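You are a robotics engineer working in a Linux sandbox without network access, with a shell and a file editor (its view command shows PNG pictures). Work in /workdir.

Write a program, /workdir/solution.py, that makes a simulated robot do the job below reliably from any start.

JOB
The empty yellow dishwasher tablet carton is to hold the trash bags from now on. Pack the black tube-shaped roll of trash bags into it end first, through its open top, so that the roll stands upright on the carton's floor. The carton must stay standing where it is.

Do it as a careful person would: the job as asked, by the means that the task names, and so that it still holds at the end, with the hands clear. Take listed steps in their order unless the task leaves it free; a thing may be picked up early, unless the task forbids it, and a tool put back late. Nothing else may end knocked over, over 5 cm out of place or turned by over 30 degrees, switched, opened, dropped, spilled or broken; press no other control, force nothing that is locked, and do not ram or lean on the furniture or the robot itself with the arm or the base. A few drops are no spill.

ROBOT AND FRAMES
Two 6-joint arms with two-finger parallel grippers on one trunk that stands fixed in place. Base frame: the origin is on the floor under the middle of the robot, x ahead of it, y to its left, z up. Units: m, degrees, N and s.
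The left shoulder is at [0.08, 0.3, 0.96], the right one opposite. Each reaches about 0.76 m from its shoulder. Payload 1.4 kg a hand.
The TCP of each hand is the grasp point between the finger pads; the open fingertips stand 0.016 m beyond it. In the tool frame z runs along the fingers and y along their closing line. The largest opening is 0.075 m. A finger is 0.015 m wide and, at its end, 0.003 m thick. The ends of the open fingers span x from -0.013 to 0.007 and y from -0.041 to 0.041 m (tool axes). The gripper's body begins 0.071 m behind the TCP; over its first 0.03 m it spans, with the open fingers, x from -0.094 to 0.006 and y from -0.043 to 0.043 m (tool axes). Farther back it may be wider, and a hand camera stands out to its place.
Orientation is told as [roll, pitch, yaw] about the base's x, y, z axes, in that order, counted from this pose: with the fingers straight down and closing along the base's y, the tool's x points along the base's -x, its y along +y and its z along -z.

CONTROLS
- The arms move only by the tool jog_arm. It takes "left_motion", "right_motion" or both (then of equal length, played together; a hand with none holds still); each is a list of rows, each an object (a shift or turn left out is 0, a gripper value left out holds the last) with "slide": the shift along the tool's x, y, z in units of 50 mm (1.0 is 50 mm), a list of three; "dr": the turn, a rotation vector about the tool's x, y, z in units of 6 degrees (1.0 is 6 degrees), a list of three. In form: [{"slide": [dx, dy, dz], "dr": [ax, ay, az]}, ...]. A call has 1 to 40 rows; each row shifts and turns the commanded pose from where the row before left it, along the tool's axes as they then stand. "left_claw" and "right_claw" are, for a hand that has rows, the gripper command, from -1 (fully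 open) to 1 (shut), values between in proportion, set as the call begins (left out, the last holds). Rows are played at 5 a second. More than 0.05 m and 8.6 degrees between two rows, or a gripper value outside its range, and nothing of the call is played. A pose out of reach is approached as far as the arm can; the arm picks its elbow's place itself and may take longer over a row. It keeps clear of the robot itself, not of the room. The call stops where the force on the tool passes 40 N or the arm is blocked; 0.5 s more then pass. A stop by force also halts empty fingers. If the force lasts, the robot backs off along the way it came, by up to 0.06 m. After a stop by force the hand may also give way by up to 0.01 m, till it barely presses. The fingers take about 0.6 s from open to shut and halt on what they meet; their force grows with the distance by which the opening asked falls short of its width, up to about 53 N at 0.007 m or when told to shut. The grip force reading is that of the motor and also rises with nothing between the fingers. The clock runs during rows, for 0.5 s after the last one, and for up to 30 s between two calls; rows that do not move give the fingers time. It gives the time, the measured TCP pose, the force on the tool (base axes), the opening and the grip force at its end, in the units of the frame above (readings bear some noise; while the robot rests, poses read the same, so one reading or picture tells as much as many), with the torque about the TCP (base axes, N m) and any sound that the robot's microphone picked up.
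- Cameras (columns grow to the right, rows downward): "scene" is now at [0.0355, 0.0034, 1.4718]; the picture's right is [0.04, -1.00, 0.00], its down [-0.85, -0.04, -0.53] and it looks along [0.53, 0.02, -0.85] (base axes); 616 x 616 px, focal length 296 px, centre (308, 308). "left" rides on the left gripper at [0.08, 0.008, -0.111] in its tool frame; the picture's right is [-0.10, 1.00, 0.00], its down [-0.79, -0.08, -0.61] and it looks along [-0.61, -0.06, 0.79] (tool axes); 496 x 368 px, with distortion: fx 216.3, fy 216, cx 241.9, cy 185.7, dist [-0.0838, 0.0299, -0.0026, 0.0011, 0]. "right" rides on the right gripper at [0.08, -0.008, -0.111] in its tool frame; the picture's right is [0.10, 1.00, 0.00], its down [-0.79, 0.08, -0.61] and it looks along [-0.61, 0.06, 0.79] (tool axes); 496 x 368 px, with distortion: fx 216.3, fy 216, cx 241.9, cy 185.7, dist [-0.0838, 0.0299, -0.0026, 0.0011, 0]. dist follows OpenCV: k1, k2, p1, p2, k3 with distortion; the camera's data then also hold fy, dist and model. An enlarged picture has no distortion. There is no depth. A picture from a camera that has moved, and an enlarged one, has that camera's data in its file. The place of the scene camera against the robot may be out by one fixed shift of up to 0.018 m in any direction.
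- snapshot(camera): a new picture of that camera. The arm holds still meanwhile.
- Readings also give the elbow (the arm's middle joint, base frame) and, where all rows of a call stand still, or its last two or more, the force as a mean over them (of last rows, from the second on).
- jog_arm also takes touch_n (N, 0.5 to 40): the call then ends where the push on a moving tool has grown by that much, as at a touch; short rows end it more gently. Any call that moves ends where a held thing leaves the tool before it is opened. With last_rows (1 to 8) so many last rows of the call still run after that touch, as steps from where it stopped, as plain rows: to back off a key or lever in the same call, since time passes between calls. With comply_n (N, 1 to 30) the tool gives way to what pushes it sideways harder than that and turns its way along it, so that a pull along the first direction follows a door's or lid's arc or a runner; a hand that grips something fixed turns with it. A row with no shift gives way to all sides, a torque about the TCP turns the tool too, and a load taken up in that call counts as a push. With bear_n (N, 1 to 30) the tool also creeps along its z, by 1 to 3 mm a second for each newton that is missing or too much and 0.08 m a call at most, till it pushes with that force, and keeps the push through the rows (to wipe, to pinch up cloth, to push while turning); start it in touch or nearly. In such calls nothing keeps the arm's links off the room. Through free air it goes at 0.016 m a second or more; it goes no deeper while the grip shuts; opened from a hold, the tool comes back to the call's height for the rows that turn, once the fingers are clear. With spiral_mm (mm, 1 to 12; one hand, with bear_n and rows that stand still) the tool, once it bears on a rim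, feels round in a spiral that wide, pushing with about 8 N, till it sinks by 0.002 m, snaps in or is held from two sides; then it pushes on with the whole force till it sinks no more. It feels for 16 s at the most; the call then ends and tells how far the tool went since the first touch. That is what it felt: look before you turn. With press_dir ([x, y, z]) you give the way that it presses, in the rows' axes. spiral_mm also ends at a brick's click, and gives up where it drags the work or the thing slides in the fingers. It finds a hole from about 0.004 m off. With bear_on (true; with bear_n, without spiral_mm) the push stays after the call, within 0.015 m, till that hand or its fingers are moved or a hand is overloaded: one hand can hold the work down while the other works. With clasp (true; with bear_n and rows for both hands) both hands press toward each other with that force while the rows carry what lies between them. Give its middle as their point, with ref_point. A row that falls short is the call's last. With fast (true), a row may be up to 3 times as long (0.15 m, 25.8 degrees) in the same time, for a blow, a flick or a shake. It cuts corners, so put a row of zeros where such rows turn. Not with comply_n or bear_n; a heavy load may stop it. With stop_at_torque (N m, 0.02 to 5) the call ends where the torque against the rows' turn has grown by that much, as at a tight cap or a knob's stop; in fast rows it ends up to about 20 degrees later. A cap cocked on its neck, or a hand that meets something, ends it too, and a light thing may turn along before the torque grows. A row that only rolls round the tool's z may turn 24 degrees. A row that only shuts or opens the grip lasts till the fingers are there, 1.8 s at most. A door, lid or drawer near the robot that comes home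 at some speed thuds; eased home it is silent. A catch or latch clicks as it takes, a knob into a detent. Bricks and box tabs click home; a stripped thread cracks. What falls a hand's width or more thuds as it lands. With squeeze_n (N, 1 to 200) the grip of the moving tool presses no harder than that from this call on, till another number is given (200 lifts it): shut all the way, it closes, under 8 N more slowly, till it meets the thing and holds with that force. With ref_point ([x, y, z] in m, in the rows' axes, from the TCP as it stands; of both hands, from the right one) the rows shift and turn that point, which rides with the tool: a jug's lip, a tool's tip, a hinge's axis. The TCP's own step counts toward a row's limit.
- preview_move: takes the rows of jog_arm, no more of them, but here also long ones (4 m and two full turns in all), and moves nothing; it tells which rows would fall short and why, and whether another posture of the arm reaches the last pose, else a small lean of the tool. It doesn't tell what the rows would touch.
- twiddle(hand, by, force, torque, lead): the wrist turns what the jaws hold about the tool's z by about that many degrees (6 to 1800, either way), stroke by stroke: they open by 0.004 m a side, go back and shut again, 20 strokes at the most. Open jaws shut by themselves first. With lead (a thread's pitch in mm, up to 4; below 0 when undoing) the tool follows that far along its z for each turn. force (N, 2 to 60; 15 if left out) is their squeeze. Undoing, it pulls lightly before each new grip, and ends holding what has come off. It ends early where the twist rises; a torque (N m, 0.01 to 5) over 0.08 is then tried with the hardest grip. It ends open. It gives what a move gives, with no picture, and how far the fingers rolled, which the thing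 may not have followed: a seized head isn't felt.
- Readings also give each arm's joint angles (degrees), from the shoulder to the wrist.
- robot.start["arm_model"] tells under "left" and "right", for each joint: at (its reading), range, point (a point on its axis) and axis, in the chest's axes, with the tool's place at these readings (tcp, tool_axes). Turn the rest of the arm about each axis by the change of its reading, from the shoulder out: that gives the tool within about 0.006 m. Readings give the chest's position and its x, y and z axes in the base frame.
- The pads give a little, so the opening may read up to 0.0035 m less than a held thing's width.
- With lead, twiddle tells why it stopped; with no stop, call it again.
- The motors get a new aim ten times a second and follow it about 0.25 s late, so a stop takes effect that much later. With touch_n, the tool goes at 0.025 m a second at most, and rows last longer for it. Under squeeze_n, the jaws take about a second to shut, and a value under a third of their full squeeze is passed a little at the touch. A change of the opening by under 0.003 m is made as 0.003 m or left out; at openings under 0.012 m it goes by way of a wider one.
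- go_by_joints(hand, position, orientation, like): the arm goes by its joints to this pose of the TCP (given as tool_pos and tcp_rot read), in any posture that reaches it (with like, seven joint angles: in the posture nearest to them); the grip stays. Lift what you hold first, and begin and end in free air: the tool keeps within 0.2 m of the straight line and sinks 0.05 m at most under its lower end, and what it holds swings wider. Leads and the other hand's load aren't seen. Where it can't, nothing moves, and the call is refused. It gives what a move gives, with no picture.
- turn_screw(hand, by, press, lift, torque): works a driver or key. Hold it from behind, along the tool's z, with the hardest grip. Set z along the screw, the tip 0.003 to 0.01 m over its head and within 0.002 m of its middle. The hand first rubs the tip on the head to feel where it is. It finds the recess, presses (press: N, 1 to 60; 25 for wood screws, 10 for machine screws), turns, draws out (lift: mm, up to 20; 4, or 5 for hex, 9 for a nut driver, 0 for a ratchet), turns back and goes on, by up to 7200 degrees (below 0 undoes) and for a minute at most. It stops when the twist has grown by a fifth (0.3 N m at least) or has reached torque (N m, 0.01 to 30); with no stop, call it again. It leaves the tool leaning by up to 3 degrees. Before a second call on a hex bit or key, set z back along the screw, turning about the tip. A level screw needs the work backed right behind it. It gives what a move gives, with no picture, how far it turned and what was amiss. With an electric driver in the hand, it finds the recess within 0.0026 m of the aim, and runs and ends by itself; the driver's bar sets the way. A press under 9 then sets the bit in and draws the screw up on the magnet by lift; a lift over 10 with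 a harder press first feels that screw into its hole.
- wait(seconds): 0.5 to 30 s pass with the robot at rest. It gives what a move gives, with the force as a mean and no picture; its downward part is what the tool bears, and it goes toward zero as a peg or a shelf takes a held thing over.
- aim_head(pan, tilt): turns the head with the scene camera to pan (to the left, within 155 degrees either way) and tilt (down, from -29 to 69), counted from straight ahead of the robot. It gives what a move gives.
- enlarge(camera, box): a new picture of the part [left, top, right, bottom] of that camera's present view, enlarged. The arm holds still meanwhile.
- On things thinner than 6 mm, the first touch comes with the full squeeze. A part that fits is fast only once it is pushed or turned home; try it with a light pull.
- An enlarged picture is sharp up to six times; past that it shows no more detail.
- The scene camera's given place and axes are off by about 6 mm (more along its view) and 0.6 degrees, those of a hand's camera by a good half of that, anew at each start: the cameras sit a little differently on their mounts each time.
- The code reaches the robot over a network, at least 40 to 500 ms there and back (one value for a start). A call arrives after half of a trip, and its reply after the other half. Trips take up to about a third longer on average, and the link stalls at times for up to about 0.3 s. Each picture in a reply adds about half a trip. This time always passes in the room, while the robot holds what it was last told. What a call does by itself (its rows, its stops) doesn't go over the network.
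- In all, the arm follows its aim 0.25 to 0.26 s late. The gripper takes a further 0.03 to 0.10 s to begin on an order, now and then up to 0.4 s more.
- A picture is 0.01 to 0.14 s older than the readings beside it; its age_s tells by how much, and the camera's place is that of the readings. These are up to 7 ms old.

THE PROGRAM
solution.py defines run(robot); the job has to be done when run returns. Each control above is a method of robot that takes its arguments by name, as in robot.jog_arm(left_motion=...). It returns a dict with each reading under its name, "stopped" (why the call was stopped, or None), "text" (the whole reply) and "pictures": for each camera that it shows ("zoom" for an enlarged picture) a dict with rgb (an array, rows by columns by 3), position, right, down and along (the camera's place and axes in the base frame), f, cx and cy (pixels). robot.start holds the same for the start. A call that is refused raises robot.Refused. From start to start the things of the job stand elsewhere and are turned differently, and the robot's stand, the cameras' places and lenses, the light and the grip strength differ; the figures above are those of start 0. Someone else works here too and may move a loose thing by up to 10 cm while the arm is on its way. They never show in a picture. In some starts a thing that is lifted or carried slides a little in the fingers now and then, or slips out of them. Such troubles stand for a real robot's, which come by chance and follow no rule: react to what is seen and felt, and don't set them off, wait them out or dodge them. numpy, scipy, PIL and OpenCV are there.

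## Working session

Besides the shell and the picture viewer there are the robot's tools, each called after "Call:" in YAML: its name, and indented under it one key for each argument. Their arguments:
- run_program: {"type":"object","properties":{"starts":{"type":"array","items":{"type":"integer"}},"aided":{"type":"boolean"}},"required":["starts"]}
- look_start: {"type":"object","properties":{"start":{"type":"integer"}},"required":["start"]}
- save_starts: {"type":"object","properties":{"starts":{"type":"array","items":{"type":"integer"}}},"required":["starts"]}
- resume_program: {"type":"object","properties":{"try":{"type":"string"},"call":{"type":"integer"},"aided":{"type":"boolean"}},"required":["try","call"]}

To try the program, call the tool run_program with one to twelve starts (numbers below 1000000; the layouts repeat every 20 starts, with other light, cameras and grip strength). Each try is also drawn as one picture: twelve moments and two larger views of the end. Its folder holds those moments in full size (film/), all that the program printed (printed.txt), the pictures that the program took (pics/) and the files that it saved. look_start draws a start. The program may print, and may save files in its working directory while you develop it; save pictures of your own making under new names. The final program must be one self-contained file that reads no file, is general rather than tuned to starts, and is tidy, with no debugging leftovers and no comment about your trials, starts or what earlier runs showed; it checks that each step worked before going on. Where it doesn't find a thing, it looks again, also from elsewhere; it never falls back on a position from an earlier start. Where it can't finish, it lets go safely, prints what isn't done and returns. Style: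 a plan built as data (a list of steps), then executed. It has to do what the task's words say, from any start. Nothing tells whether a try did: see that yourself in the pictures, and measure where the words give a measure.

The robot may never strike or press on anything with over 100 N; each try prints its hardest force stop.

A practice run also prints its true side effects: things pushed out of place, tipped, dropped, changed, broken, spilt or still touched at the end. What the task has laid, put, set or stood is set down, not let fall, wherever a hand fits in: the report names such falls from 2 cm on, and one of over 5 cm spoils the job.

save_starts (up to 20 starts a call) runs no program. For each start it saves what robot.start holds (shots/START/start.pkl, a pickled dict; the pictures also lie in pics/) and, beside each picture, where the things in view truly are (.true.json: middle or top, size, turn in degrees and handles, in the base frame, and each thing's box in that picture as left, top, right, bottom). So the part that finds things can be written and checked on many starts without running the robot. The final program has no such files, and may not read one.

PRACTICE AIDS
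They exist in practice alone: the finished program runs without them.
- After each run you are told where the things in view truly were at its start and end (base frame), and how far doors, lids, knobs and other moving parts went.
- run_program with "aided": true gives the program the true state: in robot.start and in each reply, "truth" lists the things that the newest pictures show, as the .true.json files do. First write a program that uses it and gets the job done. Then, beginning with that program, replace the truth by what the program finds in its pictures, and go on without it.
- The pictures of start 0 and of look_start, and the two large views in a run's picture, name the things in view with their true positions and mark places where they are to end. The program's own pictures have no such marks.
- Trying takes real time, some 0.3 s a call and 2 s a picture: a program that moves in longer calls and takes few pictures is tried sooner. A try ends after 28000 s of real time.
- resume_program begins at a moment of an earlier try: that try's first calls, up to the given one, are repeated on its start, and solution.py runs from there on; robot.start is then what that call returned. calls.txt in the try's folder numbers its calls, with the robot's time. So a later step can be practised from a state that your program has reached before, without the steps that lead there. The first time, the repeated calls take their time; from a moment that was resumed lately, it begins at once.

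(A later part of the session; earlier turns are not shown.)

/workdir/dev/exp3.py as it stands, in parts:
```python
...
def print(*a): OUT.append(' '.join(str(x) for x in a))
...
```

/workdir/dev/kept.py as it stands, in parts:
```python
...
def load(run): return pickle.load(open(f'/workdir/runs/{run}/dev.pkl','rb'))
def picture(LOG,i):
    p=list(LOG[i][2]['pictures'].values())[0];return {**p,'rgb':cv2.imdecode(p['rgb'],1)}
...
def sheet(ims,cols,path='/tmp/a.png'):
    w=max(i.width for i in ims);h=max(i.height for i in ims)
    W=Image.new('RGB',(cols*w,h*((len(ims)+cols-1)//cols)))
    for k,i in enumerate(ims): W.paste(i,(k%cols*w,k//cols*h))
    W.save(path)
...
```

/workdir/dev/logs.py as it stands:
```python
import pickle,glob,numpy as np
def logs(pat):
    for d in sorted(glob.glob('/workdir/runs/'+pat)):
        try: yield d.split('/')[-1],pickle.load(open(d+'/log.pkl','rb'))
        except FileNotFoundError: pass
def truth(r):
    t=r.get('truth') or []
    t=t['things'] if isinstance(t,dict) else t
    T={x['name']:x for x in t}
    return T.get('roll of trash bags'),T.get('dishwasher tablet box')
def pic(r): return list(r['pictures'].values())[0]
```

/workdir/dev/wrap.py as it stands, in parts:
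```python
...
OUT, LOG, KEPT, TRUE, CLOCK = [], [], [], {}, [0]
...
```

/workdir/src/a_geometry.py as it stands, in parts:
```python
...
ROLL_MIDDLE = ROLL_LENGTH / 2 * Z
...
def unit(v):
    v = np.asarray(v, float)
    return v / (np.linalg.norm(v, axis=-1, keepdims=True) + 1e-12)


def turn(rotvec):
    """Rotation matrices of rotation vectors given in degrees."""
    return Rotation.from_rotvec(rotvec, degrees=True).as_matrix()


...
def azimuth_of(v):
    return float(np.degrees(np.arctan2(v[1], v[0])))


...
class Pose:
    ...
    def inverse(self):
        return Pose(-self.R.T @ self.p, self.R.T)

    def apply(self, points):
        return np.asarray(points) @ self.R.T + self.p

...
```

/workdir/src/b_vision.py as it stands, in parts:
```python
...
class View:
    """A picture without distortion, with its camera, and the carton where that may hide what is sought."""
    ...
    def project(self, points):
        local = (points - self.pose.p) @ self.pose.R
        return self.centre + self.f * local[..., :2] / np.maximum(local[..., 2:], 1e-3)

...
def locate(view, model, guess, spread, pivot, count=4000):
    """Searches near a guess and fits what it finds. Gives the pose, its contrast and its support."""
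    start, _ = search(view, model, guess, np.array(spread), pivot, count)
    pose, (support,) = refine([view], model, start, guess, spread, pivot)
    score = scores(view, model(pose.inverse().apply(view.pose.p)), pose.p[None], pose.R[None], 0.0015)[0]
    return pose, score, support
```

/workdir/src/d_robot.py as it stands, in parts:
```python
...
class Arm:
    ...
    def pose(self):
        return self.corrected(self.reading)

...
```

View /tmp/a.png

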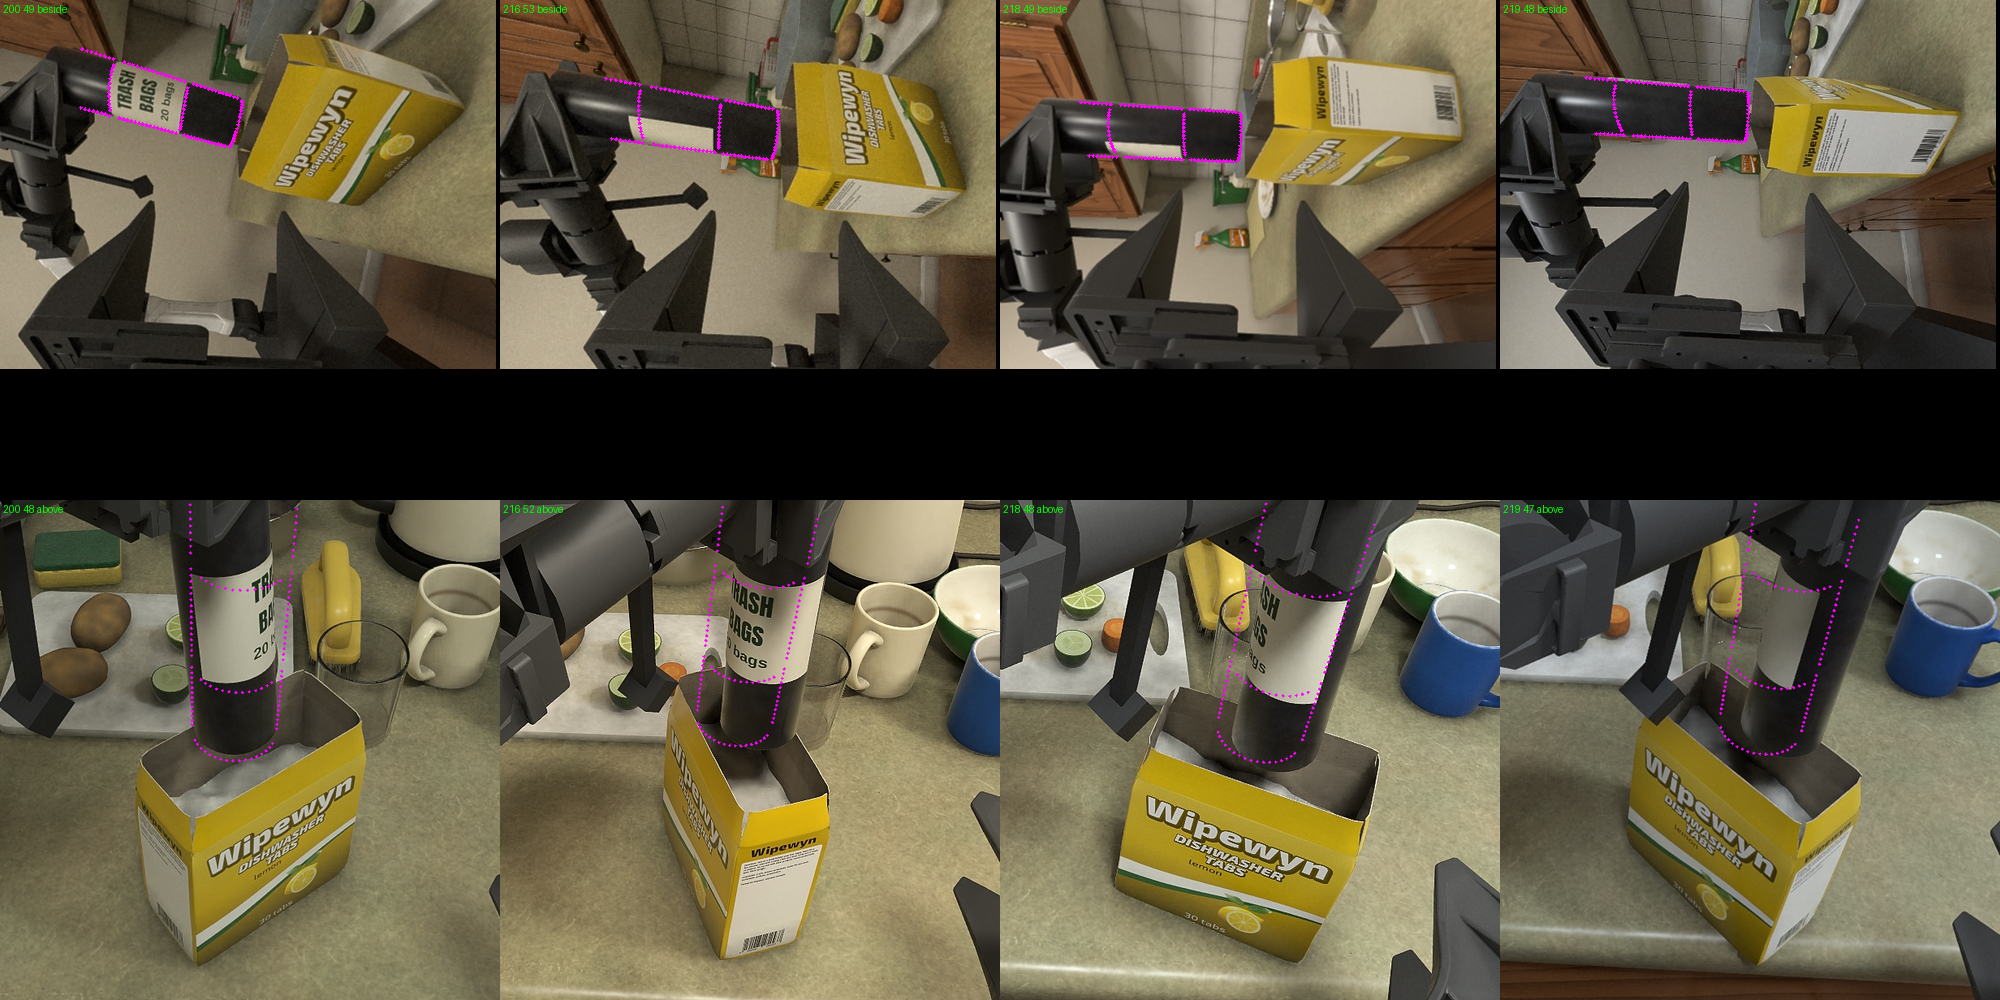

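```bash
cd /workdir && cat > dev/held.py <<'EOF'
from vis import *
import kept,os,glob,time
def events(pat,tag='beside'):
    for d in sorted(glob.glob('/workdir/runs/'+pat)):
        n=os.path.basename(d);LOG,K=kept.load(n)
        for i,k in enumerate(K):
            if k['tag']==tag and K[i+1]['tag']=='above':
                a,b=None,None
                for e in LOG[:k['call']+1]:
                    x,y=truth(e[2]);a=x or a;b=y or b
                C=Pose(*k['carton']);yaw=b['yaw']+180*round((azimuth_of(C.R[:,0])-b['yaw'])/180)
                mid=C.apply(Pose(np.array([*b['centre'][:2],.91]),turn(yaw*Z)).inverse().apply(a['centre']))
                ps=[kept.picture(LOG,j['call']) for j in (k,K[i+1])]
                yield dict(n=n,call=k['call']+1,C=C,mid=mid,tilt=a['tilt'],ps=ps,views=[View(p,Pose(*j['cam']),C) for p,j in zip(ps,(k,K[i+1]))],old=Pose(*k['pose']))
EOF
cat > dev/t_held1.py <<'EOF'
from held import *
for e in events('00[67]*'):
    z=e['mid'][2]-.91-.095
    if z<.17: continue
    b,a=e['views'];G=Pose(e['mid']-ROLL_MIDDLE,np.eye(3));line=f"{e['n'][4:]:9s}{e['call']:3d} z={z*1000:.0f} "
    for v,h in((b,.165),(a,.13)):
        m=partial(roll_outline,high=h)
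        P,sc,su=locate(v,m,G,[.006,.006,.006,5,5,0],ROLL_MIDDLE)
        los=unit(e['mid']-v.pose.p);lat=unit(np.cross(Z,los));d=P.apply(ROLL_MIDDLE)-e['mid']
        line+=f" | los {1000*d@los:5.1f} lat {1000*d@lat:5.1f} up {1000*d@np.cross(los,lat):5.1f} sc {sc:.2f} su {su:.2f} tilt {P.tilt:.1f}/{e['tilt']}"
    print(line)
EOF
cd dev; python t_held1.py
```

```text
start2    36 z=199  | los  -6.9 lat   2.8 up  -0.0 sc 0.65 su 0.62 tilt 1.9/2 | los  -4.9 lat  -0.6 up  -0.4 sc 0.61 su 0.81 tilt 0.8/2
start2    43 z=196  | los  -6.8 lat   2.9 up  -0.1 sc 0.65 su 0.66 tilt 0.5/1 | los  -6.6 lat  -0.3 up  -0.7 sc 0.56 su 0.71 tilt 1.3/1
start2    50 z=186  | los  -6.3 lat   2.6 up   0.1 sc 0.62 su 0.65 tilt 0.4/1 | los  -7.6 lat  -0.2 up   0.2 sc 0.62 su 0.82 tilt 1.0/1
start46   39 z=189  | los  -3.4 lat  -0.0 up  -0.7 sc 0.74 su 0.76 tilt 1.8/2 | los   0.5 lat  -1.3 up   0.3 sc 0.59 su 0.77 tilt 1.7/2
start46   46 z=193  | los  -3.4 lat   0.4 up  -0.6 sc 0.75 su 0.75 tilt 0.3/0 | los   2.9 lat  -2.0 up  -0.1 sc 0.61 su 0.80 tilt 0.3/0
start46   53 z=182  | los  -2.0 lat  -0.1 up   1.1 sc 0.72 su 0.66 tilt 1.4/1 | los  -0.6 lat  -1.7 up   0.4 sc 0.59 su 0.76 tilt 0.4/1
start200  43 z=191  | los  -7.9 lat   3.6 up   0.8 sc 0.62 su 0.71 tilt 4.8/4 | los   1.7 lat  -0.6 up   1.2 sc 0.58 su 0.84 tilt 4.2/4
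start200  49 z=196  | los  -9.5 lat   3.2 up   1.1 sc 0.64 su 0.78 tilt 3.9/5 | los   2.6 lat  -0.7 up   0.9 sc 0.69 su 0.88 tilt 5.1/5
start200  54 z=185  | los  -7.6 lat   2.1 up   0.6 sc 0.61 su 0.79 tilt 4.7/6 | los   4.1 lat  -0.4 up   0.9 sc 0.66 su 0.89 tilt 5.7/6
start201  34 z=200  | los  -2.8 lat  -0.1 up  -2.1 sc 0.67 su 0.70 tilt 1.6/1 | los   2.4 lat  -0.2 up   1.1 sc 0.54 su 0.91 tilt 1.0/1
start201  39 z=199  | los  -6.1 lat   0.7 up  -1.8 sc 0.70 su 0.65 tilt 0.6/1 | los   2.1 lat  -0.6 up   0.3 sc 0.55 su 0.83 tilt 1.0/1
start201  46 z=188  | los  -4.3 lat   0.3 up  -0.7 sc 0.70 su 0.74 tilt 0.4/0 | los  -0.4 lat  -1.0 up   0.9 sc 0.57 su 0.89 tilt 0.4/0
start203  41 z=198  | los  -6.2 lat  -1.2 up  -0.4 sc 0.69 su 0.74 tilt 1.8/1 | los   2.7 lat  -2.1 up  -0.3 sc 0.48 su 0.77 tilt 0.5/1
start203  48 z=202  | los  -6.5 lat  -0.3 up  -0.3 sc 0.69 su 0.73 tilt 1.2/2 | los   2.7 lat  -2.7 up  -0.4 sc 0.53 su 0.75 tilt 1.5/2
start203  55 z=185  | los  -5.6 lat  -0.8 up  -1.2 sc 0.65 su 0.74 tilt 1.2/1 | los   3.8 lat  -2.2 up  -0.6 sc 0.52 su 0.78 tilt 1.1/1
start208  39 z=202  | los  -3.2 lat  -2.0 up  -0.2 sc 0.70 su 0.74 tilt 1.9/1 | los  -0.9 lat   0.7 up  -1.2 sc 0.45 su 0.56 tilt 3.2/1
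start208  46 z=194  | los  -4.0 lat  -1.3 up  -0.6 sc 0.70 su 0.75 tilt 1.5/1 | los   2.7 lat   0.5 up  -0.5 sc 0.43 su 0.75 tilt 0.8/1
start208  51 z=188  | los   5.0 lat  -0.4 up  -4.4 sc 0.70 su 0.76 tilt 0.4/1 | los   6.0 lat   0.3 up  -0.1 sc 0.44 su 0.74 tilt 0.5/1
start208  58 z=184  | los  -8.0 lat  -0.2 up   0.2 sc 0.62 su 0.74 tilt 2.4/2 | los  -2.7 lat   0.6 up   0.4 sc 0.40 su 0.69 tilt 1.7/2
start208  63 z=185  | los  -2.1 lat  -1.3 up  -0.0 sc 0.65 su 0.77 tilt 1.5/2 | los  -3.4 lat   0.2 up   1.0 sc 0.44 su 0.75 tilt 1.9/2
start208  69 z=185  | los  -6.3 lat   0.6 up   0.8 sc 0.64 su 0.73 tilt 0.3/1 | los   7.5 lat   0.7 up   0.3 sc 0.46 su 0.77 tilt 1.6/1
start211  44 z=198  | los  -2.2 lat  -0.1 up  -1.6 sc 0.61 su 0.60 tilt 0.1/1 | los  -0.3 lat  -0.6 up  -1.0 sc 0.41 su 0.64 tilt 1.6/1
start211  49 z=197  | los  -1.5 lat   0.7 up  -1.8 sc 0.58 su 0.60 tilt 1.3/0 | los   9.2 lat  -0.8 up  -0.5 sc 0.38 su 0.51 tilt 1.4/0
start211  54 z=187  | los  -2.7 lat   1.1 up  -0.3 sc 0.57 su 0.56 tilt 0.8/0 | los  10.2 lat  -0.9 up  -0.8 sc 0.34 su 0.50 tilt 1.5/0
start212  38 z=199  | los  -2.0 lat  -0.2 up  -0.2 sc 0.63 su 0.73 tilt 5.7/1 | los   3.0 lat   0.3 up  -0.2 sc 0.28 su 0.63 tilt 1.5/1
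start212  45 z=194  | los  -0.4 lat   0.3 up  -0.9 sc 0.61 su 0.70 tilt 4.6/2 | los   3.2 lat   1.0 up  -0.1 sc 0.21 su 0.61 tilt 0.9/2
start212  50 z=188  | los  -1.8 lat  -0.2 up  -1.2 sc 0.58 su 0.72 tilt 4.5/1 | los   2.7 lat   0.5 up  -0.3 sc 0.23 su 0.64 tilt 0.6/1
start214  37 z=199  | los  -6.3 lat   0.9 up  -0.1 sc 0.57 su 0.63 tilt 1.8/1 | los   3.3 lat  -0.4 up  -9.2 sc 0.48 su 0.62 tilt 8.0/1
start214  42 z=195  | los  -5.4 lat   0.0 up  -0.8 sc 0.57 su 0.62 tilt 0.8/1 | los   0.5 lat  -0.6 up  -7.6 sc 0.50 su 0.69 tilt 6.5/1
start214  49 z=189  | los  -4.8 lat   0.1 up  -0.5 sc 0.57 su 0.64 tilt 0.3/1 | los  -2.3 lat  -0.8 up  -7.1 sc 0.46 su 0.66 tilt 6.8/1
start216  47 z=198  | los  -1.0 lat  -0.2 up  -3.4 sc 0.44 su 0.53 tilt 1.1/2 | los   6.5 lat  -1.1 up  -0.7 sc 0.45 su 0.77 tilt 2.7/2
start216  53 z=193  | los   0.8 lat  -0.6 up  -4.9 sc 0.36 su 0.56 tilt 7.2/1 | los   6.8 lat  -1.2 up  -0.4 sc 0.44 su 0.80 tilt 1.0/1
start216  60 z=188  | los  -5.4 lat  -1.1 up  -1.5 sc 0.36 su 0.58 tilt 3.0/3 | los   3.3 lat  -0.8 up  -0.6 sc 0.39 su 0.79 tilt 2.2/3
start216  66 z=189  | los   2.1 lat  -0.8 up  -3.7 sc 0.32 su 0.48 tilt 3.0/0 | los   5.5 lat  -1.2 up  -0.3 sc 0.40 su 0.74 tilt 1.2/0
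start217  42 z=195  | los  -2.7 lat  -1.1 up   0.1 sc 0.67 su 0.67 tilt 0.1/1 | los  19.2 lat   1.7 up  -4.1 sc 0.38 su 0.73 tilt 2.2/1
start217  49 z=187  | los  -3.6 lat   0.2 up  -0.9 sc 0.60 su 0.64 tilt 1.4/1 | los  18.0 lat   2.5 up  -3.6 sc 0.35 su 0.69 tilt 1.3/1
start217  53 z=188  | los  -4.3 lat  -0.3 up  -1.3 sc 0.63 su 0.68 tilt 1.2/1 | los  19.9 lat   2.3 up  -5.5 sc 0.39 su 0.74 tilt 2.9/1
start218  42 z=200  | los   6.7 lat  -1.3 up  -3.8 sc 0.51 su 0.68 tilt 4.1/1 | los  -1.6 lat  -0.8 up   0.4 sc 0.62 su 0.81 tilt 1.0/1
start218  49 z=196  | los   6.8 lat  -2.2 up  -3.7 sc 0.53 su 0.64 tilt 0.6/4 | los   7.1 lat  -1.3 up   0.5 sc 0.57 su 0.77 tilt 3.6/4
start218  54 z=189  | los   6.0 lat  -2.2 up  -3.8 sc 0.52 su 0.68 tilt 1.6/2 | los   4.3 lat  -1.2 up   0.5 sc 0.48 su 0.76 tilt 1.7/2
start219  41 z=199  | los  13.3 lat   1.2 up  -7.4 sc 0.61 su 0.59 tilt 4.1/0 | los   1.8 lat  -0.9 up  -5.3 sc 0.39 su 0.48 tilt 8.4/0
start219  48 z=196  | los  13.3 lat   0.7 up  -9.1 sc 0.64 su 0.65 tilt 2.6/1 | los   7.4 lat  -0.8 up   0.1 sc 0.36 su 0.69 tilt 1.5/1
start219  52 z=192  | los  10.4 lat   2.0 up  -7.4 sc 0.64 su 0.64 tilt 2.7/2 | los   6.0 lat  -0.6 up  -0.0 sc 0.29 su 0.67 tilt 1.6/2
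start219  59 z=184  | los   3.2 lat  -0.4 up  -4.0 sc 0.55 su 0.60 tilt 7.0/3 | los   5.2 lat   0.0 up  -4.0 sc 0.30 su 0.50 tilt 8.5/3
start219  65 z=189  | los   8.7 lat   1.5 up  -6.4 sc 0.60 su 0.54 tilt 1.9/2 | los   4.2 lat  -0.6 up   0.5 sc 0.30 su 0.70 tilt 2.1/2
start219  71 z=191  | los  10.0 lat   2.0 up  -7.3 sc 0.62 su 0.56 tilt 2.4/2 | los   5.7 lat  -0.4 up  -0.1 sc 0.28 su 0.66 tilt 1.7/2
start219  78 z=185  | los  12.5 lat   1.5 up  -7.7 sc 0.62 su 0.63 tilt 0.3/2 | los   4.7 lat  -0.6 up  -0.1 sc 0.24 su 0.59 tilt 2.3/2
```

```bash
cd /workdir/dev && cat > t_held2.py <<'EOF'
from held import *
ims=[];seen=set()
for e in events('00[67]*'):
    if e['n'] in seen or e['n'][9:] not in('2','200','216','218','219','203'): continue
    z=e['mid'][2]-.91-.095
    if z>.19: continue
    seen.add(e['n'])
    v=e['views'][0];im=cv2.resize(e['ps'][0]['rgb'],None,fx=2,fy=2,interpolation=cv2.INTER_CUBIC)
    v.carton=None
    for m,P,c in((carton_outline,e['C'],(255,0,255)),(roll_outline,Pose(e['mid']-ROLL_MIDDLE,np.eye(3)),(0,255,0))):
        o=m(P.inverse().apply(v.pose.p))
        for p in v.project(P.apply(o.points))*2: cv2.circle(im,(int(p[0]*4-2),int(p[1]*4-2)),5,c,-1,shift=2)
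    ims.append(Image.fromarray(im[20:500]))
sheet(ims,2)
EOF
python t_held2.py
```

```text
(no output)
```

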